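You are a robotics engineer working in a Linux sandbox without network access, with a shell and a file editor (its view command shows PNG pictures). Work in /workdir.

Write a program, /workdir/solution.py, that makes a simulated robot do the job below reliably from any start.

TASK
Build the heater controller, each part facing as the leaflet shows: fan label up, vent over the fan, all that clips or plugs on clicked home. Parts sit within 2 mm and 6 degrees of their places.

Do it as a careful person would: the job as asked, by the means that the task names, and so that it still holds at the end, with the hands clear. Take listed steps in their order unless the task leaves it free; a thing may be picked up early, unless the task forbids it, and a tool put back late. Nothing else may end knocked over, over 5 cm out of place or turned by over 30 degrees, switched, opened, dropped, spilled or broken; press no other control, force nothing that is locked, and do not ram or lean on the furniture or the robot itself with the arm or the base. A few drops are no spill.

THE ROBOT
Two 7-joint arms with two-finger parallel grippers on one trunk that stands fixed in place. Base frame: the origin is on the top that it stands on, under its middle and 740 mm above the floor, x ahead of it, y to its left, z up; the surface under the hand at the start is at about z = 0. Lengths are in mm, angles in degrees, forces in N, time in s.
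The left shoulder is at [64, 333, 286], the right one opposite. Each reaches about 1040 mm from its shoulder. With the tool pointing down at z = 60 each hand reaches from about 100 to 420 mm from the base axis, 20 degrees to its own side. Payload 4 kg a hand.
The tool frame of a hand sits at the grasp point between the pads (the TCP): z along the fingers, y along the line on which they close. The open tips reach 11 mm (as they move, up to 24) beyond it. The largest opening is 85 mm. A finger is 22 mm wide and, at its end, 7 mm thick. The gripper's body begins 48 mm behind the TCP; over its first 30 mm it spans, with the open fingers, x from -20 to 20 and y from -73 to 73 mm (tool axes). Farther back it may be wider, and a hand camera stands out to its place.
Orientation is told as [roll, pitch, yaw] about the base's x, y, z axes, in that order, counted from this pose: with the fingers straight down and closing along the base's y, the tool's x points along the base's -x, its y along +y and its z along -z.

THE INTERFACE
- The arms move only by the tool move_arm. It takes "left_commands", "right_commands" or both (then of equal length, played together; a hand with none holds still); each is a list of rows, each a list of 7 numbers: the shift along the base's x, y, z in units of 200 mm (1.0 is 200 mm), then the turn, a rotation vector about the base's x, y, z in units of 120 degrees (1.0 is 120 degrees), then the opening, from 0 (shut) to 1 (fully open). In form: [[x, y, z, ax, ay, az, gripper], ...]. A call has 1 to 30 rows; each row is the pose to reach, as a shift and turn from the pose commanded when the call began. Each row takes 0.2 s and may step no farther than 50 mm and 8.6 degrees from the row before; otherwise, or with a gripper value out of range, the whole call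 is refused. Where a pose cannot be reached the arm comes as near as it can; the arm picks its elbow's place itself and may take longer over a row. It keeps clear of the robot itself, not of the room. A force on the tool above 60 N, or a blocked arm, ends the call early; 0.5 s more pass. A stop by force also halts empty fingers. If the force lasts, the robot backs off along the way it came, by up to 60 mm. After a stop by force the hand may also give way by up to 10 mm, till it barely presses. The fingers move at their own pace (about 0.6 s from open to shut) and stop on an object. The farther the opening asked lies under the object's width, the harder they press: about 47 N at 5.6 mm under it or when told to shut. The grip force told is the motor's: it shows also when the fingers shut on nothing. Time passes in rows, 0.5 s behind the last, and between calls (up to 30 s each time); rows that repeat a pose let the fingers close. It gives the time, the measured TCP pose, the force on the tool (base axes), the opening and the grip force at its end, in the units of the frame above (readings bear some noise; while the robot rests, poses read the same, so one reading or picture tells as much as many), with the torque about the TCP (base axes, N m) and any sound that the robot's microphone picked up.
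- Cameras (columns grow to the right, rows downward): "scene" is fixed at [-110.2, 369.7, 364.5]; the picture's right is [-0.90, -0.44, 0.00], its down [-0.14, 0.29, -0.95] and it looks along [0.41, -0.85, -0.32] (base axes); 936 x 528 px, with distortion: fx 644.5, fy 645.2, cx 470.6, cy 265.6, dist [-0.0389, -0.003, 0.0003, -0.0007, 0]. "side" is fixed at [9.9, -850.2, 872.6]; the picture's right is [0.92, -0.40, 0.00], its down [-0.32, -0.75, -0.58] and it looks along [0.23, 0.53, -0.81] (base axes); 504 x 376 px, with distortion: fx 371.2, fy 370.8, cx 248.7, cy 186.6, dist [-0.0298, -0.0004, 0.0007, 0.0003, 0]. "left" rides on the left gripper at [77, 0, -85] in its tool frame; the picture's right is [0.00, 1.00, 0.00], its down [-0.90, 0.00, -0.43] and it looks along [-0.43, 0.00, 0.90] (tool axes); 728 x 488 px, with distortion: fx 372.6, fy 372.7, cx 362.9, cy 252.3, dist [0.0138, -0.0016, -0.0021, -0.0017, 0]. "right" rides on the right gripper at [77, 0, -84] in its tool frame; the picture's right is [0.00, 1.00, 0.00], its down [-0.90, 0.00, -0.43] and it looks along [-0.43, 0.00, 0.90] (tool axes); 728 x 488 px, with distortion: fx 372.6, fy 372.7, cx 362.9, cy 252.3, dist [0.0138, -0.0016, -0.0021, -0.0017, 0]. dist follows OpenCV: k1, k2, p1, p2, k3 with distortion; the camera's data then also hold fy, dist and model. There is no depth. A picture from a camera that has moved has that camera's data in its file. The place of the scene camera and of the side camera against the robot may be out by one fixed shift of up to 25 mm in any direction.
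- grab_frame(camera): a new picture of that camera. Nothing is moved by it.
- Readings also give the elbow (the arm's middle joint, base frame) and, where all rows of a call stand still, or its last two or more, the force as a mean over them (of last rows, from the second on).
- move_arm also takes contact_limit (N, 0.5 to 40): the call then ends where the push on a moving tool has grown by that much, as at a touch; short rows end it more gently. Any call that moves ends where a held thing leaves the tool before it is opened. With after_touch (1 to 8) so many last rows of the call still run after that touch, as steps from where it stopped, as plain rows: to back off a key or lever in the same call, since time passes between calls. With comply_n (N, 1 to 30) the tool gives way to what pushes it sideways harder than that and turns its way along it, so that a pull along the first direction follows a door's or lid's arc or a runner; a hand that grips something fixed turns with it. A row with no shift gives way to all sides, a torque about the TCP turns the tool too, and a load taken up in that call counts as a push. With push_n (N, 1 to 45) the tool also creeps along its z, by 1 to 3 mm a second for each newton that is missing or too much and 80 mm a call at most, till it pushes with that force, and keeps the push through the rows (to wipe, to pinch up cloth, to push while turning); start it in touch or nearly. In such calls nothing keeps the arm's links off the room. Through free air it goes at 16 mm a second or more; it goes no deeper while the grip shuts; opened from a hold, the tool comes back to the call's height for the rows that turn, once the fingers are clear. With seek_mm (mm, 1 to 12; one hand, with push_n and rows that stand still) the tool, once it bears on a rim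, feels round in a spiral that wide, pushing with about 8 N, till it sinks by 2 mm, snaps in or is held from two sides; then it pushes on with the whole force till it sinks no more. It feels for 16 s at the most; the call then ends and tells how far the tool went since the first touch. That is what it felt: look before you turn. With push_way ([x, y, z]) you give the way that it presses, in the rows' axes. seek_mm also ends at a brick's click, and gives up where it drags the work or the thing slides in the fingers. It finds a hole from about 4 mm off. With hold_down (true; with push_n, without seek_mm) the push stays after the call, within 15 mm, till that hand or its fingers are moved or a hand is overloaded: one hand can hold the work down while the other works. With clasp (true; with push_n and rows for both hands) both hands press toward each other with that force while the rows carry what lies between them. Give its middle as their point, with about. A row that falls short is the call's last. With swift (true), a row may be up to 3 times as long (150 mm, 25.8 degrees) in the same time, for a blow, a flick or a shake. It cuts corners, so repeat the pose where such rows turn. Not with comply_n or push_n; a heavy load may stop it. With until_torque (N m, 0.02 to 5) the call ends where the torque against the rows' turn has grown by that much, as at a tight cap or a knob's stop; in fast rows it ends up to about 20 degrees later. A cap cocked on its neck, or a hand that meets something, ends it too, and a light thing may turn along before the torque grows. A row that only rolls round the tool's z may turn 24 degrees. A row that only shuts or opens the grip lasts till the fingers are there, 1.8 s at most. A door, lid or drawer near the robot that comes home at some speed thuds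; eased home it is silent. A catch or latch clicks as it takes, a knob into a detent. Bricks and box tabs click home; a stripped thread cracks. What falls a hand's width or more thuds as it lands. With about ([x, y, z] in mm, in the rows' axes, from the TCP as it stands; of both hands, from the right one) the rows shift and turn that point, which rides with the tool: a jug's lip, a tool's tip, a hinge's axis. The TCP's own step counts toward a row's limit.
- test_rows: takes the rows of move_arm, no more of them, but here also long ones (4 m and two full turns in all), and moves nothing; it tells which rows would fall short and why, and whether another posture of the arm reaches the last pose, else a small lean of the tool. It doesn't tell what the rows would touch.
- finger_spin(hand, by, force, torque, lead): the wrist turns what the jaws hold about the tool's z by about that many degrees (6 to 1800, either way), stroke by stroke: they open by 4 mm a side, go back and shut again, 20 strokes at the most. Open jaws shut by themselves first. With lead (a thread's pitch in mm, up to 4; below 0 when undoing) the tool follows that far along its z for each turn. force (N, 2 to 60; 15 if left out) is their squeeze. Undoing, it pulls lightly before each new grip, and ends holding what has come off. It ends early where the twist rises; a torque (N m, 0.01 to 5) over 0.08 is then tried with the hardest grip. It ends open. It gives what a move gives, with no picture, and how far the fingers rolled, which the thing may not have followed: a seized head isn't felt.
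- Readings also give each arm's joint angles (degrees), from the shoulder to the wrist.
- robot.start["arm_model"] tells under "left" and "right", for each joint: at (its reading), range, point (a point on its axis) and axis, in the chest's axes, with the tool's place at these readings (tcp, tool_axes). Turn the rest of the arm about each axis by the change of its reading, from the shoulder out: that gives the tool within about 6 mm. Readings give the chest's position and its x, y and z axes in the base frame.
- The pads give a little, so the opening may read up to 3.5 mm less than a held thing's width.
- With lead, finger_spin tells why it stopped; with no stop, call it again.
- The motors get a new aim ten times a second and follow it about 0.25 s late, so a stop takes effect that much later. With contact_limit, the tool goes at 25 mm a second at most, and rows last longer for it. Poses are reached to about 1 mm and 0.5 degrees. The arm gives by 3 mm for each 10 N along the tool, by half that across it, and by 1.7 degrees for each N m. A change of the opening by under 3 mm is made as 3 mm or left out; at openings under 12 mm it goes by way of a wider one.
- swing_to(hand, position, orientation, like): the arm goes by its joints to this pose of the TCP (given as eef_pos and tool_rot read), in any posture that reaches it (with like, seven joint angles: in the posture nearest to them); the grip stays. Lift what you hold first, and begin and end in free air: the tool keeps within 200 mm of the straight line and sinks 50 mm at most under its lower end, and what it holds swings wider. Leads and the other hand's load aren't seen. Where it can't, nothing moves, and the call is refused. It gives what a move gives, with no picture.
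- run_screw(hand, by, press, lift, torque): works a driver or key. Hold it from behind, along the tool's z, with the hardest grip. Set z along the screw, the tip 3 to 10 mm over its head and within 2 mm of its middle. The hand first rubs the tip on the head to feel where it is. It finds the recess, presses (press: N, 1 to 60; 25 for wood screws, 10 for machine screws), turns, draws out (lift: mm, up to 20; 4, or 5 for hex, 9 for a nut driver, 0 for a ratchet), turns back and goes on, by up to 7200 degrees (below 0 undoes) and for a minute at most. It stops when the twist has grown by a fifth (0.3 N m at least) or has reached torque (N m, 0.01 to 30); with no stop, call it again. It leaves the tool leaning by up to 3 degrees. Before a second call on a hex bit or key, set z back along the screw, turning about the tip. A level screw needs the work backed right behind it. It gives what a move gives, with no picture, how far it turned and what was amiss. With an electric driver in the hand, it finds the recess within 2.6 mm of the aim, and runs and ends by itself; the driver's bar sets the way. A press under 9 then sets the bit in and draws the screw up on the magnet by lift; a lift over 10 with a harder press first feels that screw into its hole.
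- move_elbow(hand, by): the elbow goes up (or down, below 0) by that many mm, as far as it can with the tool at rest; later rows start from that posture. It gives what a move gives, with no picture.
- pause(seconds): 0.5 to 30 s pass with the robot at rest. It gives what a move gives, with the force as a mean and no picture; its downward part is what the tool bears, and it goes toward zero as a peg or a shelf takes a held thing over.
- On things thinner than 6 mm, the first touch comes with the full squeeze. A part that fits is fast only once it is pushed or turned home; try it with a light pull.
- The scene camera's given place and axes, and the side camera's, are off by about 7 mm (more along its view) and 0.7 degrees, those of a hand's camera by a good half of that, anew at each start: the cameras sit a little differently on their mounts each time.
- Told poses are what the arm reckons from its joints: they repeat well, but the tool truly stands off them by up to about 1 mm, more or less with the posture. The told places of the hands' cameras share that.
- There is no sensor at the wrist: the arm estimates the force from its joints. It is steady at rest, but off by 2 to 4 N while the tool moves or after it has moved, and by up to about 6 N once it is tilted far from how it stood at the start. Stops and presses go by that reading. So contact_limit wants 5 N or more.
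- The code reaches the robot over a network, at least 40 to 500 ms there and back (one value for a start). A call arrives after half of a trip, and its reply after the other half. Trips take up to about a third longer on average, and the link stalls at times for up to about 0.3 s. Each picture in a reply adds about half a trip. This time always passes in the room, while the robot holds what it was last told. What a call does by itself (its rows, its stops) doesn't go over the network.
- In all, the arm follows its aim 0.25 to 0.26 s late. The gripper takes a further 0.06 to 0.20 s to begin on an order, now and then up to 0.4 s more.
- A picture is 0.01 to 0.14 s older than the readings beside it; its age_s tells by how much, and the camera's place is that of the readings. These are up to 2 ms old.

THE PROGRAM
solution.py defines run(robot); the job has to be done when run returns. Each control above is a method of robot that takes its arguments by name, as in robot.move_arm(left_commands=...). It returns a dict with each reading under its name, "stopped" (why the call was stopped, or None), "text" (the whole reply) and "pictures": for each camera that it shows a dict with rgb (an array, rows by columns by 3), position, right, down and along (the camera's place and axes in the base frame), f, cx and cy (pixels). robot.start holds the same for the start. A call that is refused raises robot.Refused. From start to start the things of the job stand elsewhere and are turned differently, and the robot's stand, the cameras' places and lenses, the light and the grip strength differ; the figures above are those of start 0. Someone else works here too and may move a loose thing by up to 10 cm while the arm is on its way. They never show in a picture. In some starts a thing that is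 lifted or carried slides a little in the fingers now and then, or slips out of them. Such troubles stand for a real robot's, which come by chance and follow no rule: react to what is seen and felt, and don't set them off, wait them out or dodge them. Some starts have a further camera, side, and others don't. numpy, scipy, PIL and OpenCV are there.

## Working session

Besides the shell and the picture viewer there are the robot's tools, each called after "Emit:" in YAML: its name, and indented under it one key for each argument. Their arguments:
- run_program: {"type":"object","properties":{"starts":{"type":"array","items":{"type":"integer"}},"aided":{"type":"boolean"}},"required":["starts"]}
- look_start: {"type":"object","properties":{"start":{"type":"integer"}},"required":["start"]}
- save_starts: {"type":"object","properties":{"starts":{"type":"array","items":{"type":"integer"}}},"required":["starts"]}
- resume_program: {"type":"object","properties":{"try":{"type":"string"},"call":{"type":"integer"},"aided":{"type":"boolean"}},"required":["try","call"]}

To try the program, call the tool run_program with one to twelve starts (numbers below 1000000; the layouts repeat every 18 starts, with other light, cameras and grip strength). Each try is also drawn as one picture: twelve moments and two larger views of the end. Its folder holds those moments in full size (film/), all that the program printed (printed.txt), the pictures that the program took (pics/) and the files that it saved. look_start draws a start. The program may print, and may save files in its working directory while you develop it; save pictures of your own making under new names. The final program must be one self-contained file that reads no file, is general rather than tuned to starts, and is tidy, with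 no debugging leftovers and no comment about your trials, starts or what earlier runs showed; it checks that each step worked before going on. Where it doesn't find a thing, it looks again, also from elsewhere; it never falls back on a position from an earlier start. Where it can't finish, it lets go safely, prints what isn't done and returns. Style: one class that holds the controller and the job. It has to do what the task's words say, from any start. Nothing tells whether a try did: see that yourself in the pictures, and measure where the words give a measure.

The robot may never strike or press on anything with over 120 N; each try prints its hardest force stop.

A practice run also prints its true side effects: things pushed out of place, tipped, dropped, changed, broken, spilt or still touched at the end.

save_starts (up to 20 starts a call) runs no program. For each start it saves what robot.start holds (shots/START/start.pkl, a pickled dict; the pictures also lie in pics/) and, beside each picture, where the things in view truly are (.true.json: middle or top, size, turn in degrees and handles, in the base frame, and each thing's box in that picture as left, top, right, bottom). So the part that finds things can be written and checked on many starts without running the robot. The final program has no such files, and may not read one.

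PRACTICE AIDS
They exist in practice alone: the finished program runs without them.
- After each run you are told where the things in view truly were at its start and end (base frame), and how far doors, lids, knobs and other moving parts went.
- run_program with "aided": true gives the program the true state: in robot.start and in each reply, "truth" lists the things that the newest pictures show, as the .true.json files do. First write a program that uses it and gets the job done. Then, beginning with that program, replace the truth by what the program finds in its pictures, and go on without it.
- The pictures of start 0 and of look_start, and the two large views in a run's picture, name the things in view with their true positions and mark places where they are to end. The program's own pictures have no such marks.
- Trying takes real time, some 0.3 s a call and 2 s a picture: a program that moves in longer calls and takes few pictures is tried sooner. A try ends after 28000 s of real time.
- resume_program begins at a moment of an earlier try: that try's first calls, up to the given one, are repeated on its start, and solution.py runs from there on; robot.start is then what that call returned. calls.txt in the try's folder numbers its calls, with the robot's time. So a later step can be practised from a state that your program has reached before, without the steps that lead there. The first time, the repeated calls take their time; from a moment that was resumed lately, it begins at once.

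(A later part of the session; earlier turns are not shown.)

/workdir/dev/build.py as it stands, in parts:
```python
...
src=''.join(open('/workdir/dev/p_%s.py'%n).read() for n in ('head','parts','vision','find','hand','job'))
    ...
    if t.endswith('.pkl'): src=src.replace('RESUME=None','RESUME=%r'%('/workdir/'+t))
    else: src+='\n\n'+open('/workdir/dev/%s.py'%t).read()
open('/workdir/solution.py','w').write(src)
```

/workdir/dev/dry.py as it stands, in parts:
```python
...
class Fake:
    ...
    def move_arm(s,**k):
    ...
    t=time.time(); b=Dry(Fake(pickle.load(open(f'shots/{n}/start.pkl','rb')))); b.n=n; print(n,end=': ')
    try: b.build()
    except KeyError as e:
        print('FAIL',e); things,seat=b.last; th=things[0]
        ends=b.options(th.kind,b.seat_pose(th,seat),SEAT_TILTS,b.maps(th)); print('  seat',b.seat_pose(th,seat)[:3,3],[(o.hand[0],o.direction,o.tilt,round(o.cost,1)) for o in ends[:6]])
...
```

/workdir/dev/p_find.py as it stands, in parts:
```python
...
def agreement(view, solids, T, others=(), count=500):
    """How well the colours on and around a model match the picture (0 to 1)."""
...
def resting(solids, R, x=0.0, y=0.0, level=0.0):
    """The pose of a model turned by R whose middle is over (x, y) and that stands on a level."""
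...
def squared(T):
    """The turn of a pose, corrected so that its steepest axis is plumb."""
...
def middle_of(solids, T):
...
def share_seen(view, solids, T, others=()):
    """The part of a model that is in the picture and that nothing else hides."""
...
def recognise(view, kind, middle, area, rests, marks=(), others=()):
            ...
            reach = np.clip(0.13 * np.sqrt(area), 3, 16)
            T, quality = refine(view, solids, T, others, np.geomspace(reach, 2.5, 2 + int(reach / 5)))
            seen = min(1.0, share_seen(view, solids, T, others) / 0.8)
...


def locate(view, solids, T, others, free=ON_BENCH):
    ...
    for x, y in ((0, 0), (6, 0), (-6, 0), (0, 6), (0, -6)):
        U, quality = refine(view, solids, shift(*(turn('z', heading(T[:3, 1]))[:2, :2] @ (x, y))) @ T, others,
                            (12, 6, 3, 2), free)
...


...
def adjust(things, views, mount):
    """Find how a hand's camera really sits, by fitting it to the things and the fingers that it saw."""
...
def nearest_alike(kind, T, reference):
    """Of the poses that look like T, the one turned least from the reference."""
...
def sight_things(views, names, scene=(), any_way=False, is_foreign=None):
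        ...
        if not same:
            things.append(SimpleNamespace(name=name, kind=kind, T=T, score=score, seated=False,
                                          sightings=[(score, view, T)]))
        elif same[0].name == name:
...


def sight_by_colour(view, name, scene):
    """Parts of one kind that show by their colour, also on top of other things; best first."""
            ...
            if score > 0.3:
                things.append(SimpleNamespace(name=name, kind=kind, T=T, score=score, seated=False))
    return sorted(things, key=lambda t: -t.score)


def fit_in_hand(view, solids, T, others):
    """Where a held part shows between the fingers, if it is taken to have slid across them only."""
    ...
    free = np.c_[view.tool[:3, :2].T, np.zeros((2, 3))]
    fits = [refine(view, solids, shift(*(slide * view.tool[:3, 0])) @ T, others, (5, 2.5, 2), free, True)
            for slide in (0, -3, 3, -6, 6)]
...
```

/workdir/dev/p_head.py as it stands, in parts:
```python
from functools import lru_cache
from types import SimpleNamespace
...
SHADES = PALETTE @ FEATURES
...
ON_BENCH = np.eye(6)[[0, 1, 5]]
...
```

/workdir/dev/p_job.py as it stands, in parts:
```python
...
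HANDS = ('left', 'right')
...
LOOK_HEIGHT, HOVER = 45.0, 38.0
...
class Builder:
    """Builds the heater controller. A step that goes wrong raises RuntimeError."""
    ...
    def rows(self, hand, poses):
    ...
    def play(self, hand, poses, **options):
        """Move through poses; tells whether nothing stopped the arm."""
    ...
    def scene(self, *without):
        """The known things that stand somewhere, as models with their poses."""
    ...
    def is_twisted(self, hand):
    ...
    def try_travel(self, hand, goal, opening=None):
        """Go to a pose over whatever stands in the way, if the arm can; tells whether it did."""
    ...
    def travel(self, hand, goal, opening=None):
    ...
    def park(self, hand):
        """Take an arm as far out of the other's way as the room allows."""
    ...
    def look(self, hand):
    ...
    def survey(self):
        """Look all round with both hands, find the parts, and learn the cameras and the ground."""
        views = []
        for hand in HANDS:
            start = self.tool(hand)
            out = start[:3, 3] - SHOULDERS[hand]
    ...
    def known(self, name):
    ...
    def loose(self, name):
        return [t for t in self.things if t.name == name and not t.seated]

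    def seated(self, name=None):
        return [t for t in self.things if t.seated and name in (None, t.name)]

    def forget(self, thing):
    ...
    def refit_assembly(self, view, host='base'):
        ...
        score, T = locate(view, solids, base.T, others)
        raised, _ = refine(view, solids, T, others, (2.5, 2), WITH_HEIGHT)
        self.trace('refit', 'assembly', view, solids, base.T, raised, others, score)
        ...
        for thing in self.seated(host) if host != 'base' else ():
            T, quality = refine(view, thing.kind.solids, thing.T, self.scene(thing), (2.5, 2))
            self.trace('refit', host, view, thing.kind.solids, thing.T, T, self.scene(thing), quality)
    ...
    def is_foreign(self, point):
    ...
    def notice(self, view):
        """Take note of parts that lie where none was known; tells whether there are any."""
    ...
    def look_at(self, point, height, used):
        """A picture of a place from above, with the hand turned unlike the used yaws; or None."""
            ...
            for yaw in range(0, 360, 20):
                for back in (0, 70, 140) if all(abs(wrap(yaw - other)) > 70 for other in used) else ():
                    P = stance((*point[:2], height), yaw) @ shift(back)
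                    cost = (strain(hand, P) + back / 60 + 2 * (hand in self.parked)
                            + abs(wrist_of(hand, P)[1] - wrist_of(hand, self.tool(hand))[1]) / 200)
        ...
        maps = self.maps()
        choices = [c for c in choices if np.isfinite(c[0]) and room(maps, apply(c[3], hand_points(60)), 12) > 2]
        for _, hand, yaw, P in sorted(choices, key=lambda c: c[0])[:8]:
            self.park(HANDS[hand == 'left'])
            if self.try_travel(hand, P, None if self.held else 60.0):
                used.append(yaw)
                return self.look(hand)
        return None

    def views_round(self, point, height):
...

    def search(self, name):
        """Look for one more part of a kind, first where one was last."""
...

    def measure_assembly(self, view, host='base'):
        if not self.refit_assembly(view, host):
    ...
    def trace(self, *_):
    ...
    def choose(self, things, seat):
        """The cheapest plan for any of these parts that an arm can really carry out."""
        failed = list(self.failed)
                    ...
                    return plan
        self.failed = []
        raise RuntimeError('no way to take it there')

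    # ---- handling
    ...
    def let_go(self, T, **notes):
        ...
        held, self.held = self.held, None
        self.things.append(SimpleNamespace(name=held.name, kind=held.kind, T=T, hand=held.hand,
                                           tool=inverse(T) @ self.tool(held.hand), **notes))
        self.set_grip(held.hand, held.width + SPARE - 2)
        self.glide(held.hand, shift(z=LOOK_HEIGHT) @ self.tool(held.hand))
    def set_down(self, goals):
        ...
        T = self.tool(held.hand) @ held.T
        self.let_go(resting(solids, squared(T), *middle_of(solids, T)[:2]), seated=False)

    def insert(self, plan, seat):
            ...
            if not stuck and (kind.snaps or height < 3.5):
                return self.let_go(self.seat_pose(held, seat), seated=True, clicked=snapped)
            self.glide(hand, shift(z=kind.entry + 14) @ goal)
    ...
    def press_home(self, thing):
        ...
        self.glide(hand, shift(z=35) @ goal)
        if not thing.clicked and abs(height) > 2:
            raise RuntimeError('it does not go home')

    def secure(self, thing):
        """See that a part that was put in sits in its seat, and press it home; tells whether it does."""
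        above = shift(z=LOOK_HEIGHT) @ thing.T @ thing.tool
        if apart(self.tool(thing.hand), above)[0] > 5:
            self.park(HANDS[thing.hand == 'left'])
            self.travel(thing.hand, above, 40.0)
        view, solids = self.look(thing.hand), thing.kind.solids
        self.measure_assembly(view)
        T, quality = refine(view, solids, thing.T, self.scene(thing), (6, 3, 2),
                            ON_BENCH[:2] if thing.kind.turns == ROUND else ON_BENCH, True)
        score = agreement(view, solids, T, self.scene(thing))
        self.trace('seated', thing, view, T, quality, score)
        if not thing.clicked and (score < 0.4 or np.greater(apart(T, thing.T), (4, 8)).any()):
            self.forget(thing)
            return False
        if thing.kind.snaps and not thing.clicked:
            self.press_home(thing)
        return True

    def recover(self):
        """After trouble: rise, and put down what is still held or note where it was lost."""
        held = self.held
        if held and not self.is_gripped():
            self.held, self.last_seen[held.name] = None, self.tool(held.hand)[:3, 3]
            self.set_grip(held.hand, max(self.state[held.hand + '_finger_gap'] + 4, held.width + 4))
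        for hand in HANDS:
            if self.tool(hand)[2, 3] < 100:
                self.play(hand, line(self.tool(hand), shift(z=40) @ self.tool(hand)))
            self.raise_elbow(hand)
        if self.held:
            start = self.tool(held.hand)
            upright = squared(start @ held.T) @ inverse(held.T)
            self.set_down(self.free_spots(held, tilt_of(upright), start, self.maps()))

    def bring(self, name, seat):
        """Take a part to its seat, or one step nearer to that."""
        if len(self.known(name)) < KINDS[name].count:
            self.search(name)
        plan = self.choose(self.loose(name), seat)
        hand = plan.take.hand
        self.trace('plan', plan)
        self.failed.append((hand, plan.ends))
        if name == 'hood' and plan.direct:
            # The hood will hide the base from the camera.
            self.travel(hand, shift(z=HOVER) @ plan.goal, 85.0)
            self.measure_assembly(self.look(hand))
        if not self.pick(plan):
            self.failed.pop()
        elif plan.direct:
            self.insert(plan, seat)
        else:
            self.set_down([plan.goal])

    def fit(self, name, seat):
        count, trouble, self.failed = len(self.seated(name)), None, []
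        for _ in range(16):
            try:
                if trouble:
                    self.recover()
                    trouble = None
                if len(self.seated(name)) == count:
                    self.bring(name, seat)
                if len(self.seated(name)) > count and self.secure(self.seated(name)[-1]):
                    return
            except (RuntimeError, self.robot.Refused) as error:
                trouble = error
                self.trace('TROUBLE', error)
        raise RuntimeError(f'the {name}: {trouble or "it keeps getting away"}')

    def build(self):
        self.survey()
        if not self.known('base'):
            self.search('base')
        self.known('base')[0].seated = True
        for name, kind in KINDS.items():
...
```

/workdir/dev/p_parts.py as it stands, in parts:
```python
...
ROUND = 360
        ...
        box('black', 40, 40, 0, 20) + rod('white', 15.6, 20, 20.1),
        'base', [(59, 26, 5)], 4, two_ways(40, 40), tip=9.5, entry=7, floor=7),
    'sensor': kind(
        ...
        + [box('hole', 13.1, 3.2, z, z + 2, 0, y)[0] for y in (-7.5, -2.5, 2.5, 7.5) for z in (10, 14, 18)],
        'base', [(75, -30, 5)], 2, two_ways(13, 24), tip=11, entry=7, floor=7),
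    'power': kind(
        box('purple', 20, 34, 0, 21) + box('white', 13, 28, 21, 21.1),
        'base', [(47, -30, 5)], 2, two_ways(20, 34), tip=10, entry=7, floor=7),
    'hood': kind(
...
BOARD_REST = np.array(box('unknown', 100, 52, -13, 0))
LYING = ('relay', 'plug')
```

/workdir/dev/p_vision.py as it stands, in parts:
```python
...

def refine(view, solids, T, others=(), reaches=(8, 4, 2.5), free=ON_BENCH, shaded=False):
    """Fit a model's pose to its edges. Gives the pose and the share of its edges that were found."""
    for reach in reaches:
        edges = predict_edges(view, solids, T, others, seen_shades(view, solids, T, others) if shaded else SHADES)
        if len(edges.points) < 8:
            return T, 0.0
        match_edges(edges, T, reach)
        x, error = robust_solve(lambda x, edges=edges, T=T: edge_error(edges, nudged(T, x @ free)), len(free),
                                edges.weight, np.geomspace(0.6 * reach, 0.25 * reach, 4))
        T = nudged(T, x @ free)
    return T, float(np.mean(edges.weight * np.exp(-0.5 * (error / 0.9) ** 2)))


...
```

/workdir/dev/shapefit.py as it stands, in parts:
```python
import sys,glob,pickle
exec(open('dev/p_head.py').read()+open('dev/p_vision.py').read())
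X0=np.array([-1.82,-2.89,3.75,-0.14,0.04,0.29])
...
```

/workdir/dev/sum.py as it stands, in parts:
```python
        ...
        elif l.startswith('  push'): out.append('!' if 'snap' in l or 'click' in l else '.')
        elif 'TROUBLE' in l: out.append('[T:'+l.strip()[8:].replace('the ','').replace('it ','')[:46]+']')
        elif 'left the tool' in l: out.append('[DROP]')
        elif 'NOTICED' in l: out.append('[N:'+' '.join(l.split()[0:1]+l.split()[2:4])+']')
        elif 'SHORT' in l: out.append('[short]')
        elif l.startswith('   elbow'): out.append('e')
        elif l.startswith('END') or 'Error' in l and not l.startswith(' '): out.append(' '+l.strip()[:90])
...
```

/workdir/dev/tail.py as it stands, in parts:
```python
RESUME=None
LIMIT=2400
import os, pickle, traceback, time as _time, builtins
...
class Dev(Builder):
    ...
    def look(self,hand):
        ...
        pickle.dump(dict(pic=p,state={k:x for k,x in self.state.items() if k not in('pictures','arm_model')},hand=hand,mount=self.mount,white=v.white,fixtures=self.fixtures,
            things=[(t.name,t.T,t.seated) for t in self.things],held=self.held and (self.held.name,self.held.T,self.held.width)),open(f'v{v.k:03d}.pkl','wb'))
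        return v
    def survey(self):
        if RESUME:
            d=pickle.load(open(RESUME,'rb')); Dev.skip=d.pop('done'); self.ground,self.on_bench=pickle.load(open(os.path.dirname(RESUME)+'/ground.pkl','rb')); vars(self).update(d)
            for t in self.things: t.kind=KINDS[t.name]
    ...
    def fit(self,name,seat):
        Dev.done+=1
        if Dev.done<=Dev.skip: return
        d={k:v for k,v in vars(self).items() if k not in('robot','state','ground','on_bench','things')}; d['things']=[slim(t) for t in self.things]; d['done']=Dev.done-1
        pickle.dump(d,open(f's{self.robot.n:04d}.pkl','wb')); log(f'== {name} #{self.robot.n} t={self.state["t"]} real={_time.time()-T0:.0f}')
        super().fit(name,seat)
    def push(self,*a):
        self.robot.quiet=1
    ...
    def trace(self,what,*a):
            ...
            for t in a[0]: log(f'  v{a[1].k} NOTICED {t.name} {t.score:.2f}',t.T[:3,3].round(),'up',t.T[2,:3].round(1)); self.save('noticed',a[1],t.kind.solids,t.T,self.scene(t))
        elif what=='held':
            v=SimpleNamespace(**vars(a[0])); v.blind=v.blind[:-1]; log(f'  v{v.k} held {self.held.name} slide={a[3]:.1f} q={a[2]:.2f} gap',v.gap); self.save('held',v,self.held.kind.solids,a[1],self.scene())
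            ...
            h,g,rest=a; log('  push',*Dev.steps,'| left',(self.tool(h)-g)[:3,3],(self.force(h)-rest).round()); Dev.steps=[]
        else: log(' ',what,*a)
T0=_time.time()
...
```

```bash
cd /workdir && cat runs/014_start0/log.txt | cut -c1-250
```

```text
survey bas0.87 spa0.75 spa0.69 spa0.69 spa0.64 boa0.63 cli0.87 cli0.86 cli0.84 cli0.84 rel0.84 rel0.81 rad0.71 plu0.83 fan0.79 sen0.75 pow0.77 hoo0.76 dis0.80 kno0.87 kno0.81
{'left': array([-6.32, -4.26, -3.  ,  0.04, -0.53,  0.43]), 'right': array([-1.81, -2.52,  3.21, -0.16,  0.06,  0.24])}
start 37.6 [358.2, 19.6, 369.9] [0.1, -0.1, -91.1] [89.5, 24.9, 69.9, 77.6, -23.3, 93.0, -111.8] False
   elbow left t=59.9 [56.2, 15.9, 14.5, 76.4, -3.9, 88.1, -131.1]
elbow 59.9 [358.4, 19.5, 369.9] [0.1, -0.1, -91.1] [56.2, 15.9, 14.5, 76.4, -3.9, 88.1, -131.1] False
start 59.9 [414.6, -574.2, 370.6] [0.0, -0.1, -79.6] [-44.5, 16.7, -14.0, 75.6, 4.1, 88.1, 131.3] False
elbow 59.9 [414.6, -574.2, 370.6] [0.0, -0.1, -79.6] [-44.5, 16.7, -14.0, 75.6, 4.1, 88.1, 131.3] False
   elbow left t=69.0 [-69.6, 25.6, 30.4, 91.2, -13.8, 66.6, -77.2]
x 69.0 [414.8, -574.1, 370.5] [0.0, -0.1, -79.6] [-44.5, 16.7, -14.0, 75.6, 4.1, 88.1, 131.3] False
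front 72.9 [479.9, -329.3, 329.9] [0.2, 0.0, -179.9] [-4.7, 15.4, -6.4, 84.3, 1.9, 80.4, -1.7] False
swing 74.8 [473.8, -403.4, 329.8] [0.2, 0.0, -175.2] [-29.9, 17.4, -27.4, 83.7, 8.2, 80.9, 7.1] False
t: 74.8
left_eef_pos: [60.5, 790.2, 229.8]
left_tool_rot: [0.3, 0.1, 0.1]
left_force: [1.5, -0.7, 0.7]
left_torque: [0.12, 0.18, 0.04]
left_finger_gap
untwisted 78.0 [417.6, -425.2, 350.0] [0.1, 0.0, 165.1] [-15.0, 8.0, 0.0, 89.8, 0.1, 82.2, 0.1] False
front 80.4 [479.6, -332.1, 329.8] [-0.1, 0.2, 179.9] [-5.5, 15.2, -6.5, 84.6, 1.6, 80.1, -1.2] False
swing 93.1 [473.7, -402.9, 330.0] [-0.2, 0.0, -174.9] [-21.5, 16.1, -15.3, 83.9, -175.9, -80.6, -168.8] True
t: 93.1
left_eef_pos: [60.4, 790.2, 229.9]
left_tool_rot: [0.4, 0.1, 0.1]
left_force: [1.7, -0.5, 0.7]
left_torque: [0.08, 0.21, 0.02]
left_finger_gap
untwisted 107.0 [417.7, -425.6, 350.0] [-0.2, 0.0, 165.2] [-16.2, 8.1, -1.0, 89.8, 0.0, 82.2, 0.3] False
front 108.8 [479.5, -329.6, 330.2] [0.4, -0.1, 179.6] [-5.5, 15.5, -7.6, 84.2, 2.4, 80.6, -2.6] False
swing 115.6 [473.5, -402.4, 329.9] [0.2, 0.2, -175.2] [128.0, -21.2, 123.3, 86.1, 18.0, 82.1, -0.5] True
t: 115.6
left_eef_pos: [60.6, 790.2, 229.9]
left_tool_rot: [0.4, 0.1, 0.1]
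left_force: [1.5, -0.7, 0.4]
left_torque: [0.15, 0.15, 0.0]
left_finger_gap
untwisted 123.9 [417.6, -425.6, 350.0] [-0.1, 0.2, 164.8] [-13.0, 7.8, 2.6, 90.0, -0.5, 82.0, 0.5] False
```

```bash
cd /workdir && grep -A22 '== sensor' runs/012_start8/log.txt | cut -c1-190; python3 dev/t.py 4 runs/012_start8/o06[0-6]_{sensor,noticed,held,seated}.png 2>&1 | tail -1; ls runs/012_start8/o06[0-6]*; cat dev/t.py
```

```text
== sensor #610 t=715.5 real=1249
 PLAN #611 sensor right dir=180 tilt=0 cost=0.3 direct spin 0 [155. 207.  35.] -> [256. 104.  40.]
  v60 refit sensor s=0.56 d [-0.72  0.43  0.  ] 0.68 z -0.0
   #624 t=730.3 {} [183.2, 184.0, 92.1] F [-0.5, 0.5, 1.1] gap 0.0 STOP: stopped in row 5 (right hand): the held thing left the tool; the commanded pose is now the measured one  
  TROUBLE the right arm was stopped: stopped in row 5 (right hand): the held thing left the tool; the commanded pose is now the measured one
  v61 NOTICED sensor 0.72 [168. 199.   7.] up [1. 0. 0.]
 PLAN #631 sensor right dir=270 tilt=45 cost=8.7 stage roll -90 [190. 187.  26.] -> [391.  50.  26.]
   elbow right t=742.9 [43.2, 54.1, -14.5, 89.8, -42.1, 53.9, 130.5]
  v62 refit sensor s=0.76 d [-0.71 -0.31  0.  ] 0.11 z 6.55
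   elbow right t=762.3 [85.3, 45.9, 17.1, 116.8, 81.4, 31.0, 29.3]
  v63 staged sensor slide=-0.3 q=0.77 gap 24.0
  push 4.7:-0 2.5:0 0.2:0 -0.3:5 -0.3:10 | left [-0.46 -0.75 -0.21] [-1.  0.  0.]
 PLAN #658 sensor right dir=90 tilt=0 cost=0.1 direct spin 0 [410.  49.  35.] -> [256. 104.  40.]
  v64 refit sensor s=0.79 d [ 1.17 -0.44  0.  ] -0.57 z 0.0
  v65 held sensor slide=0.3 q=0.72 gap 24.0
  v65 refit assembly s=0.61 d [ 0.4   0.69 -0.05] 0.02 z -0.19
  push [-0.79 -0.49] 7.5:0 5.0:0 3.1:-0 -0.1:3 -0.1:6 -0.1:12 -0.1:16 -0.1:20 -0.0:24(-2,-4) -0.0:27(-2,-4) | left [-0.19  0.71 -0.01] [0. 0. 1.]
  v66 refit assembly s=0.63 d [-0.1   0.31  0.  ] -0.01 z -0.18
  v66 seated sensor q=0.94 a=0.72 [0.24 0.17 0.  ] 0.1
  push 4.0:1 -1.1:2 -1.1:5 -1.1:9 -1.2:15 -1.2:19(-2,-4) -1.3:23(-3,-4) -1.3:26(-2,-6) -1.4:30(-3,-5) -1.4:34(-3,-6) -1.5:40(-3,-7) -1.5:42(-3,-6) -1.5:46(-4,-7) -1.6:49(-3,-7) | left [ 0.24
== power #716 t=836.2 real=1414
 PLAN #717 power right dir=270 tilt=0 cost=0.3 direct spin -180 [168. 142.  33.] -> [276. 125.  38.]
  v67 refit power s=0.74 d [ 0.1  -0.17  0.  ] -0.73 z -0.0
(840, 1680, 3)
runs/012_start8/o060_sensor.png
runs/012_start8/o061_noticed.png
runs/012_start8/o062_sensor.png
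runs/012_start8/o063_held.png
runs/012_start8/o064_sensor.png
runs/012_start8/o065_assembly.png
runs/012_start8/o065_held.png
runs/012_start8/o066_assembly.png
runs/012_start8/o066_seated.png
import sys,glob,cv2,numpy as np
fs=[f for a in sys.argv[2:] for f in sorted(glob.glob(a))]
ims=[cv2.imread(f) for f in fs]
for f,i in zip(fs,ims): cv2.putText(i,f.split('/')[-1][:22],(3,12),0,.42,(255,255,255),1,cv2.LINE_AA)
cols=int(sys.argv[1]); h=max(i.shape[0] for i in ims);w=max(i.shape[1] for i in ims)
W=np.zeros((h*((len(ims)+cols-1)//cols),w*cols,3),np.uint8)
for k,i in enumerate(ims): W[k//cols*h:k//cols*h+i.shape[0],k%cols*w:k%cols*w+i.shape[1]]=i
cv2.imwrite('/tmp/a.png',W); print(W.shape)
```

```bash
cd /workdir && python3 dev/t.py 4 runs/012_start8/o060_sensor.png runs/012_start8/o061_noticed.png runs/012_start8/o062_sensor.png runs/012_start8/o063_held.png runs/012_start8/o064_sensor.png runs/012_start8/o065_held.png runs/012_start8/o066_seated.png runs/012_start7/o068_held.png
```

```text
(840, 1680, 3)
```

View /tmp/a.png

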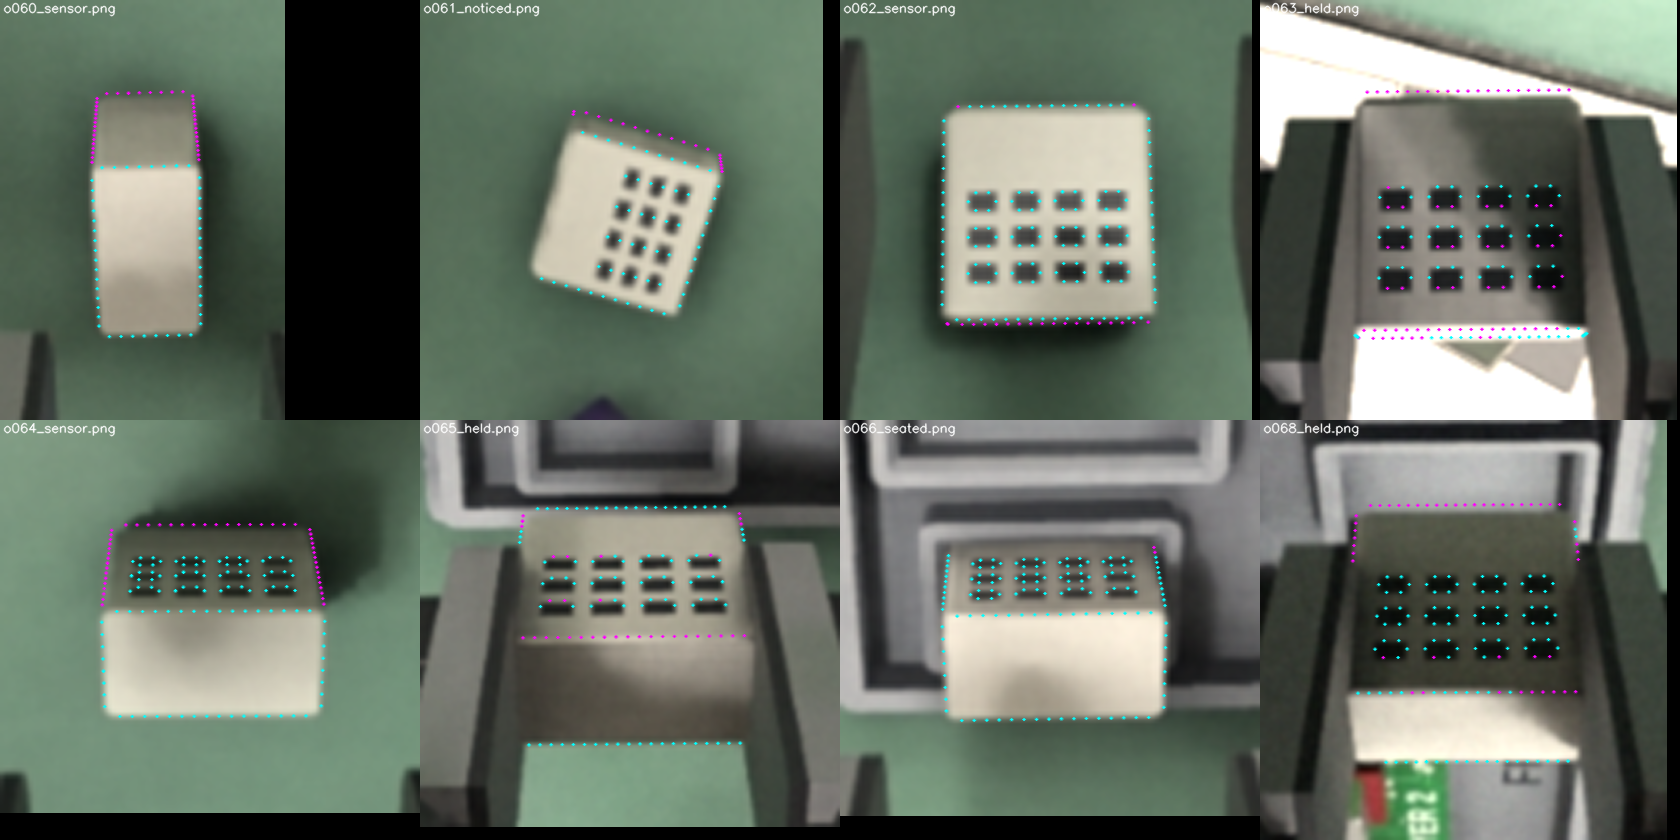

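```bash
cd /workdir && grep -h ' seated ' runs/012*/log.txt | awk '{split($5,a,"="); split($4,q,"="); k=$3; if(!(k in m)||a[2]<m[k])m[k]=a[2]; if(!(k in mq)||q[2]<mq[k])mq[k]=q[2]} END{for(k in m)printf "%s a%s q%s; ",k,m[k],mq[k]; print ""}'
grep -h ' refit ' runs/012*/log.txt | awk '{split($4,a,"="); k=$3; if(a[2]>0.2&&(!(k in m)||a[2]<m[k]))m[k]=a[2]} END{for(k in m)printf "%s %s; ",k,m[k]; print ""}'
grep -h ' held ' runs/012*/log.txt | grep slide | awk '{split($4,a,"="); split($5,q,"="); k=$3; s[k]=s[k]" "a[2]; if(!(k in mq)||q[2]<mq[k])mq[k]=q[2]} END{for(k in s)print k,"q",mq[k],s[k]}'
grep -h '^survey' runs/01[2-4]*/log.txt; grep -B3 -A6 'has slid' runs/012_start{7,8}/log.txt | cut -c17-200
```

```text
clip a0.81 q0.66; display a0.54 q0.59; spacer a0.73 q0.73; fan a0.77 q0.54; relay a0.63 q0.54; board a0.54 q0.52; radio a0.80 q0.76; power a0.90 q0.74; sensor a0.72 q0.75; knob a0.80 q0.51; hood a0.93 q0.58; plug a0.87 q0.44; 
clip 0.65; display 0.64; spacer 0.61; fan 0.62; relay 0.48; board 0.46; assembly 0.46; radio 0.46; power 0.73; sensor 0.51; knob 0.76; hood 0.54; plug 0.44; 
clip q 0.34  -0.1 0.3 -0.4 -1.2 -0.2 -0.5 0.2 -1.7 -1.0 -0.3 -2.0 -1.2 -1.7 -2.1 -0.7 -0.8 -0.3 -0.2 1.4 -0.9 -0.4 -0.6 -0.2 -1.6 -0.1 -1.2
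display q 0.65  -0.6 -0.3 -0.3 -0.7 0.1
spacer q 0.41  -0.4 0.2 0.1 -0.0 -0.1 -0.1 -0.6 -0.7 -0.4 0.1 -0.8 -0.6 -0.4 -0.5 0.1 0.3 -0.4 -0.2 -0.5 -0.4 1.6 -1.1 -0.5 0.1 -0.5 -0.5 -0.7 -0.0 -0.1 0.2 -1.0
fan q 0.53  -0.1 0.1 -0.0 -0.1 0.1 0.2
relay q 0.36  0.1 0.5 -0.1 0.1 -0.2 1.5 0.1 -0.2 0.2 -0.3 0.3 -0.5 -0.0
board q 0.31  -0.2 0.1 -0.8 -0.2 -0.1 -0.1
radio q 0.57  -0.4 0.9 -0.2 -0.5 -0.2 -0.4
power q 0.47  0.1 0.8 -0.4 0.2 -0.0 -0.4
sensor q 0.43  -0.2 -1.1 0.1 0.2 0.3 -1.0
knob q 0.33  -0.3 0.6 -1.1 -1.2 -0.8 -0.6 -0.7 -0.8 -1.5 -0.6
hood q 0.39  -0.8 0.5 0.3 1.2 -0.1
plug q 0.46  -0.7 0.8 -0.4 -1.4 0.6 -0.7
survey bas0.86 spa0.76 spa0.71 spa0.68 spa0.63 boa0.64 cli0.88 cli0.86 cli0.85 cli0.84 rel0.85 rel0.80 rad0.70 plu0.80 fan0.81 sen0.72 pow0.77 hoo0.78 dis0.79 kno0.87 kno0.81
survey bas0.79 spa0.69 spa0.69 spa0.66 spa0.65 boa0.61 cli0.86 cli0.84 cli0.80 cli0.79 rel0.83 rel0.75 rad0.76 plu0.77 fan0.79 sen0.73 pow0.72 hoo0.77 dis0.74 kno0.88 kno0.86
survey bas0.78 spa0.65 spa0.64 spa0.64 spa0.55 boa0.64 cli0.89 cli0.88 cli0.86 cli0.84 rel0.74 rel0.72 rad0.66 plu0.69 fan0.74 sen0.77 pow0.72 hoo0.73 dis0.69 kno0.89 kno0.87
survey bas0.83 spa0.66 spa0.63 spa0.63 spa0.61 boa0.62 cli0.86 cli0.86 cli0.84 cli0.79 rel0.84 rel0.75 rad0.70 plu0.75 fan0.79 sen0.68 pow0.73 hoo0.73 dis0.69 kno0.84 kno0.83
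survey bas0.90 spa0.66 spa0.65 spa0.62 spa0.60 boa0.63 cli0.85 cli0.85 cli0.84 cli0.80 rel0.73 rel0.68 rad0.69 plu0.77 fan0.84 sen0.74 pow0.78 hoo0.76 dis0.72 kno0.86 kno0.85
survey bas0.85 spa0.70 spa0.68 spa0.66 spa0.66 boa0.66 cli0.89 cli0.87 cli0.86 cli0.85 rel0.81 rel0.68 rad0.65 plu0.76 fan0.84 sen0.69 pow0.85 hoo0.77 dis0.79 kno0.93 kno0.88
survey bas0.81 spa0.70 spa0.69 spa0.67 spa0.67 boa0.60 cli0.88 cli0.87 cli0.86 cli0.83 rel0.74 rel0.72 rad0.65 plu0.67 fan0.80 sen0.71 pow0.84 hoo0.77 dis0.76 kno0.88 kno0.88
survey bas0.72 spa0.64 spa0.63 spa0.62 spa0.58 boa0.57 cli0.82 cli0.79 cli0.76 cli0.75 rel0.75 rel0.70 rad0.59 plu0.57 fan0.77 sen0.64 pow0.76 hoo0.53 dis0.70 kno0.85 kno0.83
survey bas0.77 spa0.66 spa0.65 spa0.65 spa0.56 boa0.64 cli0.89 cli0.89 cli0.86 cli0.86 rel0.75 rel0.71 rad0.65 plu0.63 fan0.74 sen0.76 pow0.73 hoo0.73 dis0.69 kno0.88 kno0.87
survey bas0.87 spa0.75 spa0.69 spa0.69 spa0.64 boa0.63 cli0.87 cli0.86 cli0.84 cli0.84 rel0.84 rel0.81 rad0.71 plu0.83 fan0.79 sen0.75 pow0.77 hoo0.76 dis0.80 kno0.87 kno0.81
log.txt-  v15 refit spacer s=0.71 d [-1.33 -0.99  0.  ] 0.0 z 0.05
log.txt-   elbow left t=210.9 [46.6, 30.1, -5.0, 119.1, 4.8, 30.9, 20.1]
log.txt-  v16 held spacer slide=1.6 q=0.43 gap 11.9
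log.txt:  TROUBLE it has slid in the fingers
log.txt-  v17 staged spacer slide=1.1 q=0.39 gap 11.9
log.txt-  push 4.8:0 2.5:1 2.1:3 2.1:9 | left [ 0.29 -0.23  2.1 ] [-0.  0.  1.]
log.txt- PLAN #126 spacer left dir=255 tilt=0 cost=0.5 direct spin 30 [ 183. -154.   28.] -> [296.  44.  33.]
log.txt-  v18 refit spacer s=0.75 d [-0.08 -0.37  0.  ] 0.0 z 0.05
log.txt-  v19 held spacer slide=-1.1 q=0.49 gap 11.9
log.txt-  v19 refit assembly s=0.77 d [-0.05 -0.35 -0.05] 0.03 z 0.28

log.txt-  v27 refit clip s=0.80 d [-0.25  2.76  0.  ] 0.0 z 0.05
log.txt-   elbow left t=303.7 [19.5, 24.8, -4.1, 125.9, 3.6, 29.3, 48.5]
log.txt-  v28 held clip slide=1.4 q=0.40 gap 12.8
log.txt:  TROUBLE it has slid in the fingers
log.txt-  v29 staged clip slide=-0.0 q=0.36 gap 12.8
log.txt-  push 4.4:0 2.6:0 1.6:4 1.6:8 | left [-0.58 -0.2   1.6 ] [-0.  0.  1.]
log.txt- PLAN #254 clip left dir=225 tilt=0 cost=0.5 direct spin 105 [500. 392.  29.] -> [364. 202.  46.]
log.txt-  v30 refit clip s=0.79 d [0.18 2.15 0.  ] 0.0 z 0.05
log.txt-  v31 held clip slide=-0.9 q=0.39 gap 12.8
log.txt-  v31 refit assembly s=0.53 d [-0.34 -0.11  0.08] 0.05 z 0.54
```

```bash
cd /workdir && cp -r dev dev_012 && python3 - <<'E'
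def sub(p, *pairs):
    s=open(p).read()
    for a,b in pairs:
        assert s.count(a)==1,(p,s.count(a),a)
        s=s.replace(a,b)
    open(p,'w').write(s)

sub('dev/p_parts.py',
("'base', [(59, 26, 5)], 4, two_ways(40, 40), tip=9.5, entry=7, floor=7),","'base', [(59, 26, 5)], 4, two_ways(40, 40), tip=9.5, entry=7, floor=7, snaps=False),"),
("2, two_ways(13, 24), tip=11, entry=7, floor=7),","2, two_ways(13, 24), tip=11, entry=7, floor=7, snaps=False),"),
("2, two_ways(20, 34), tip=10, entry=7, floor=7),","2, two_ways(20, 34), tip=10, entry=7, floor=7, snaps=False),"),
("""LYING = ('relay', 'plug')""","""LYING = ('relay', 'plug')


def part(name, T, seat=None, doubtful=False, **notes):
    \"\"\"A part that stands at T. A doubtful one may be something else, or lie another way up.\"\"\"
    return SimpleNamespace(name=name, kind=KINDS[name], T=T, seat=seat, doubtful=doubtful, checked=False, **notes)"""))

sub('dev/p_vision.py',
('''def refine(view, solids, T, others=(), reaches=(8, 4, 2.5), free=ON_BENCH, shaded=False):
    """Fit a model's pose to its edges. Gives the pose and the share of its edges that were found."""
    for reach in reaches:
        edges = predict_edges(view, solids, T, others, seen_shades(view, solids, T, others) if shaded else SHADES)
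        if len(edges.points) < 8:
            return T, 0.0
        match_edges(edges, T, reach)
        x, error = robust_solve(lambda x, edges=edges, T=T: edge_error(edges, nudged(T, x @ free)), len(free),
                                edges.weight, np.geomspace(0.6 * reach, 0.25 * reach, 4))
        T = nudged(T, x @ free)
    return T, float(np.mean(edges.weight * np.exp(-0.5 * (error / 0.9) ** 2)))
''','''def refine(views, solids, T, others, reaches, free=ON_BENCH, shaded=False):
    """Fit a model's pose to its edges. Gives the pose and the share of its edges that were found."""
    for reach in reaches:
        sets = [predict_edges(view, solids, T, others, seen_shades(view, solids, T, others) if shaded else SHADES)
                for view in views]
        sets = [edges for edges in sets if len(edges.points) >= 8]
        if not sets:
            return T, 0.0
        for edges in sets:
            match_edges(edges, T, reach)
        weight = np.concatenate([edges.weight for edges in sets])
        x, error = robust_solve(
            lambda x, sets=sets, T=T: np.concatenate([edge_error(edges, nudged(T, x @ free)) for edges in sets]),
            len(free), weight, np.geomspace(0.6 * reach, 0.25 * reach, 4))
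        T = nudged(T, x @ free)
    return T, float(np.mean(weight * np.exp(-0.5 * (error / 0.9) ** 2)))
'''))

sub('dev/p_find.py',
("T, quality = refine(view, solids, T, others, np.geom","T, quality = refine([view], solids, T, others, np.geom"),
("U, quality = refine(view, solids, shift(","U, quality = refine([view], solids, shift("),
("fits = [refine(view, solids, shift(","fits = [refine([view], solids, shift("),
("""            things.append(SimpleNamespace(name=name, kind=kind, T=T, score=score, seated=False,
                                          sightings=[(score, view, T)]))""","""            things.append(part(name, T, doubtful=any_way, score=score, sightings=[(score, view, T)]))"""),
("things.append(SimpleNamespace(name=name, kind=kind, T=T, score=score, seated=False))","things.append(part(name, T, doubtful=True, score=score))"),
('''def fit_in_hand(''','''def look_alikes(kind, T):
    """The poses in which a part fills about the same room as at T."""
    size, middle = np.ptp(bounds(kind.solids), axis=0), shift(*np.mean(bounds(kind.solids), axis=0))
    poses = []
    for spin in (0, 30, 60) if kind.turns == ROUND else (0,):
        for R in Rotation.create_group('O').as_matrix():
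            U = T @ middle @ turn('z', spin) @ pose(R) @ inverse(middle)
            if (np.abs(np.abs(R) @ size - size).max() < 2.5
                    and all(apart(nearest_alike(kind, U, V), V)[1] > 20 for V in poses)):
                poses.append(U)
    return poses


def identify(views, kind, T, others):
    """How a part near T really lies, by pictures from several sides: its score and its pose."""
    fits = []
    for U in look_alikes(kind, T):
        for free, trust in ((ON_BENCH, 1.0), (np.eye(6), 0.9)):
            V, quality = refine(views, kind.solids, U, others, (10, 6, 3, 2.5), free)
            shares = [share_seen(view, kind.solids, V, others) + 0.01 for view in views]
            match = np.average([agreement(view, kind.solids, V, others, 2000) for view in views], weights=shares)
            fits.append((trust * np.sqrt(quality * min(1.0, max(shares) / 0.7)) * match, V))
    score, T = max(fits, key=lambda fit: fit[0])
    middle = middle_of(kind.solids, T)
    flat = resting(kind.solids, squared(T), *middle[:2])
    return score, flat if apart(T, flat)[1] < 9 and middle[2] < middle_of(kind.solids, flat)[2] + 2.5 else T


def fit_in_hand('''))

p='dev/p_job.py'
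sub(p,
("""        return [t for t in self.things if t.name == name and not t.seated]""","""        return [t for t in self.things if t.name == name and not t.seat]"""),
("if t.seated and name in (None, t.name)]","if t.seat and name in (None, t.name)]"),
("raised, _ = refine(view, solids,","raised, _ = refine([view], solids,"),
("T, quality = refine(view, thing.kind.solids, thing.T, self.scene(thing), (2.5, 2))","T, quality = refine([view], thing.kind.solids, thing.T, self.scene(thing), (2.5, 2))"),
("for back in (0, 70, 140) if all(","for back in (30, 90, 150) if all("),
("""                    cost = (strain(hand, P) + back / 60 + 2 * (hand in self.parked)""","""                    cost = (strain(hand, P) + back / 60 + 2 * (hand in self.parked) + 5 * self.is_twisted(hand)"""),
("apply(c[3], hand_points(60)), 12) > 2]","apply(c[3], hand_points(85)), 12) > 2]"),
("if self.try_travel(hand, P, None if self.held else 60.0):","if self.try_travel(hand, P, None if self.held else 85.0):"),
)
s=open(p).read()
def between(s,a,b,new):
    i=s.index(a); j=s.index(b,i) if b else len(s)
    return s[:i]+new+s[j:]
s=between(s,'    def search(self, name):','    def measure_assembly(','''    def inspect(self, thing):
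        """Look at a doubtful part from three sides, and settle how it lies or forget it."""
        solids, used = thing.kind.solids, []
        middle = middle_of(solids, thing.T)
        height = middle[2] + 75 + np.ptp(bounds(solids), axis=0).max() / 2
        views = [self.look_at(middle, height + lift, used) for lift in (0, 0, 0, 70, 70) if len(used) < 3]
        score, T = identify([view for view in views if view], thing.kind, thing.T, self.scene(thing)) if used else (0, None)
        self.trace('inspected', thing, views, score, T)
        if score > 0.42:
            thing.T, thing.doubtful = T, False
            self.ground = cleared(self.ground, solids, T)
        else:
            self.things = [t for t in self.things if t is not thing]

    def search(self, name):
        """Look for one more part of a kind, first where one was last."""
        count, tried = len(self.known(name)), []
        start = self.last_seen.get(name, np.mean([t.T[:3, 3] for t in self.things], axis=0))
        for view in self.views_round(start, 150 + np.ptp(bounds(KINDS[name].solids), axis=0).max() / 2):
            self.notice(view)
            if len(self.known(name)) == count:
                found = [t for t in sight_by_colour(view, name, self.scene())
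                         if t.score > (0.74 if self.is_foreign(t.T[:3, 3]) else 0.3)
                         and sum(apart(t.T, T)[0] < 20 for T in tried) < 2][:1]
                self.trace('noticed', found, view)
                self.things += found
            for thing in self.known(name)[count:]:
                tried.append(thing.T)
                self.inspect(thing)
            if len(self.known(name)) > count:
                return
        raise RuntimeError(f'no {name} is to be seen')

''')
s=s.replace('''        self.things.append(SimpleNamespace(name=held.name, kind=held.kind, T=T, hand=held.hand,
                                           tool=inverse(T) @ self.tool(held.hand), **notes))
''','''        self.things.append(part(held.name, T, hand=held.hand, tool=inverse(T) @ self.tool(held.hand), **notes))
''')
s=s.replace("*middle_of(solids, T)[:2]), seated=False)","*middle_of(solids, T)[:2]))")
s=s.replace("seated=True, clicked=snapped)","seat=seat, clicked=snapped)")
s=between(s,'''        if not thing.clicked and abs(height) > 2:''','    def recover(self):','''        if not thing.clicked and abs(height) > 2:
            thing.T, thing.seat, thing.doubtful = shift(z=height) @ thing.T, None, True
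            raise RuntimeError('it does not go home')

    def sits_right(self, thing, view):
        solids, others = thing.kind.solids, self.scene(thing)
        T, quality = refine([view], solids, thing.T, others, (6, 3, 2),
                            ON_BENCH[:2] if thing.kind.turns == ROUND else ON_BENCH, True)
        score = agreement(view, solids, T, others)
        self.trace('seated', thing, view, T, quality, score)
        return score > 0.35 and np.less(apart(T, thing.T), (3.5, 7)).all()

    def secure(self, thing):
        """See that a part that was put in sits in its seat, and press it home."""
        above = shift(z=LOOK_HEIGHT) @ thing.T @ thing.tool
        if apart(self.tool(thing.hand), above)[0] > 5:
            self.park(HANDS[thing.hand == 'left'])
            self.travel(thing.hand, above, 40.0)
        view = self.look(thing.hand)
        self.measure_assembly(view)
        if not self.sits_right(thing, view) and not thing.clicked:
            self.forget(thing)
            raise RuntimeError('it is not in its seat')
        if thing.kind.snaps and not thing.clicked:
            self.press_home(thing)
        thing.checked = True

    def review(self, view):
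        """Tell whether the parts that only rest in their seats are still there, as far as they show."""
        for thing in self.seated():
            if (thing.kind.host and not thing.kind.snaps and not hasattr(thing, 'reviewed')
                    and share_seen(view, thing.kind.solids, thing.T, self.scene(thing)) > 0.4):
                thing.checked, thing.reviewed = self.sits_right(thing, view), True
        return all(thing.checked for thing in self.seated() if thing.kind.host)

''')
s=between(s,'    def bring(self, name, seat):',None,'''    def bring(self, name, seat):
        """Take a part to its seat, or one step nearer to that."""
        for hand in filter(self.is_twisted, HANDS):
            self.untwist(hand)
        for thing in self.loose(name):
            if thing.doubtful:
                self.inspect(thing)
        if len(self.known(name)) < KINDS[name].count:
            self.search(name)
        plan = self.choose(self.loose(name), seat)
        if not plan:
            return self.make_room(name)
        hand = plan.take.hand
        self.trace('plan', plan)
        if name == 'hood' and plan.direct:
            # The hood will hide the base and all that is on it from the camera.
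            self.travel(hand, shift(z=HOVER) @ plan.goal, 85.0)
            view = self.look(hand)
            self.measure_assembly(view)
            if not self.review(view):
                return None
        self.failed.append((hand, plan.ends))
        if not self.pick(plan):
            return self.failed.pop()
        return self.insert(plan, seat) if plan.direct else self.set_down([plan.goal])

    def make_room(self, name):
        """Where there is no way to take a part: start afresh with both arms and with what is doubtful."""
        self.failed = []
        for hand in HANDS:
            self.untwist(hand)
        for thing in [t for t in self.things if t.doubtful or t in self.loose(name)]:
            self.inspect(thing)
        raise RuntimeError('there is no way to take it there')

    def open_seats(self):
        """The seats that are still to be filled, in the leaflet's order."""
        return [(name, seat) for name, kind in KINDS.items() for seat in kind.seats
                if not any(t.seat == seat and t.checked for t in self.seated(name))]

    def fit(self, name, seat):
        """Work on a seat till it is filled or an earlier one needs attention."""
        trouble, self.failed = None, []
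        for _ in range(20):
            try:
                if trouble:
                    self.recover()
                    trouble = None
                placed = [t for t in self.seated(name) if t.seat == seat]
                self.secure(placed[0]) if placed else self.bring(name, seat)
                if self.open_seats()[:1] != [(name, seat)]:
                    return
            except (RuntimeError, ValueError, self.robot.Refused) as error:
                trouble = error
                self.trace('TROUBLE', error)
        raise RuntimeError(f'the {name}: {trouble or "it keeps getting away"}')

    def build(self):
        self.survey()
        if not self.known('base'):
            self.search('base')
        self.known('base')[0].seat = (0, 0, 0)
        while self.open_seats():
            self.fit(*self.open_seats()[0])

    def stand_back(self):
        """Put down what is still held, and take both hands clear."""
        for step in (self.recover, self.release, lambda: self.park('left'), lambda: self.park('right')):
            with suppress(RuntimeError, ValueError, self.robot.Refused):
                step()

    def release(self):
        """Lower a part for which no free spot was found onto what is under it, and let go."""
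        if self.held:
            start = self.tool(self.held.hand)
            self.play(self.held.hand, line(start, touching_down(start, self.held)), contact_limit=6)
            self.let_go(self.tool(self.held.hand) @ self.held.T)


def run(robot):
    builder = Builder(robot)
    try:
        builder.build()
    except (RuntimeError, ValueError, robot.Refused) as error:
        print(f'Stopped: {error}. Not fitted: {", ".join(name for name, _ in builder.open_seats())}.')
    builder.stand_back()
''')
s=s.replace('''        self.failed = []
        raise RuntimeError('no way to take it there')
''','''        return None
''')
s=s.replace('''"""The cheapest plan for any of these parts that an arm can really carry out."""''','''"""The cheapest plan for any of these parts that an arm can really carry out; or None."""''')
s=s.replace("if t.doubtful or t in self.loose(name)]","if t.doubtful or (t.name == name and not t.seat)]")
open(p,'w').write(s)
sub('dev/p_head.py',("from functools import lru_cache","from contextlib import suppress\nfrom functools import lru_cache"))

sub('dev/tail.py',
("LIMIT=2400","LIMIT=7000\nDROPS={}"),
("things=[(t.name,t.T,t.seated) for t in self.things]","things=[(t.name,t.T,t.seat) for t in self.things]"),
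("""        Dev.done+=1
        if Dev.done<=Dev.skip: return
""",""),
("; d['done']=Dev.done-1",""),("Dev.skip=d.pop('done'); ",""),
("""        super().fit(name,seat)
""","""        try: super().fit(name,seat)
        except RuntimeError as e:
            if not DROPS: raise
            log('GAVE UP Error',e); Dev.given.append((name,seat)); self.stand_back()
    given=[]
    def open_seats(self): return [s for s in super().open_seats() if s not in Dev.given]
    def untwist(self,hand):
        q=self.state[hand+'_joint angles']; super().untwist(hand); log('  UNTWIST',hand,q,self.state[hand+'_joint angles'])
    def follow(self,hand,poses,**o):
        h=self.held
        if h and DROPS.get(h.name) and len(poses)>7 and not o and not getattr(self,'nodrop',0):
            DROPS[h.name]-=1; k=int(RNG.integers(3,min(len(poses)-1,16))); kw=self.rows(hand,poses[:k+2])
            for r in kw[hand+'_commands'][k-1:]: r[6]=min(1,(h.width+12)/85)
            self.state=self.robot.move_arm(**kw); self.play(hand,[self.tool(hand)]*4); log(f'  INJECT left the tool row {k}/{len(poses)}',self.tool(hand)[:3,3].round()); raise RuntimeError('injected')
        return super().follow(hand,poses,**o)
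    def recover(self):
        self.nodrop=1
        try: super().recover()
        finally: self.nodrop=0
"""),
("""        elif what=='held':""","""        elif what=='inspected':
            th,vs,sc,T=a; vs=[v for v in vs if v]; log(f'  v{Dev.k} INSPECT {th.name} {sc:.2f} views {len(vs)}',*(() if T is None else (T[:3,3].round(),'up',T[2,:3].round(2),'was',th.T[2,:3].round(1))))
            for v in vs: self.save('insp',v,th.kind.solids,T,self.scene(th))
        elif what=='held':"""),
("""    try: b.build()
    except Exception: log(traceback.format_exc())
""","""    global RNG; RNG=np.random.default_rng(int(abs(robot.start['left_eef_pos'][0]*10)))
    try: b.build()
    except Exception: log(traceback.format_exc())
    try: b.stand_back()
    except Exception: log(traceback.format_exc())
"""),
("""        else: log(' ',what,*a)""","""        elif what=='extra': log('  runners-up',' '.join(f'{t.name[:3]}{t.score:.2f}@{np.linalg.norm(t.T[:2,3]-self.known("base")[0].T[:2,3]):.0f}' for t in a[0] if t.score>.42 and not any(t is o for o in self.things)))
        elif what=='TROUBLE' and not isinstance(a[0],RuntimeError): log('  TROUBLE',traceback.format_exc())
        else: log(' ',what,*a)"""))
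sub('dev/p_job.py',("""        for hand in HANDS:
            self.mount[hand] = adjust(""","""        self.trace('extra', found)
        for hand in HANDS:
            self.mount[hand] = adjust("""))
sub('dev/build.py',("    else: src+=","    elif '=' in t: src=src.replace('DROPS={}','DROPS=dict(%s)'%t)\n    else: src+="))
sub('dev/sum.py',("        elif 'SHORT' in l","        elif 'INSPECT' in l: out.append('[I:'+' '.join(l.split()[0:1]+l.split()[2:4])+']')\n        elif 'UNTWIST' in l: out.append('U')\n        elif 'SHORT' in l"),
("elif l.startswith('   elbow'): out.append('e')","elif l.startswith('   elbow'): pass"),
("elif 'TROUBLE' in l: out","elif 'TROUBLE' in l and ('injected' in l or 'left the tool' in l): pass\n        elif 'TROUBLE' in l: out"))
E
grep -n "seated" dev/p_*.py dev/dry.py dev/off.py | grep -v "self.seated(" | head; python3 dev/build.py tail && python3 -m pyflakes solution.py 2>&1 | head; python3 -c "
exec(open('dev/off.py').read())
for n,k in KINDS.items():
    t=time.time(); print(n,len(look_alikes(k,np.eye(4))),round(time.time()-t,2),end='; ')"
```

```text
dev/p_job.py:217:    def seated(self, name=None):
dev/p_job.py:563:        self.trace('seated', thing, view, T, quality, score)
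dev/dry.py:19:        s.things=[SimpleNamespace(name=n,kind=KINDS[n],T=T,seated=False) for n,T in th]
dev/off.py:70:    v.things=[SimpleNamespace(name=n,kind=KINDS[n],T=T,seated=s) for n,T,s in d['things']]; v.held=None
python3.13: No module named pyflakes
base 4 0.0; spacer 14 2.41; board 4 0.0; clip 14 2.35; relay 2 0.0; radio 8 0.0; plug 4 0.0; fan 2 0.0; sensor 4 0.0; power 4 0.0; hood 4 0.0; display 4 0.0; knob 2 0.18; 
```

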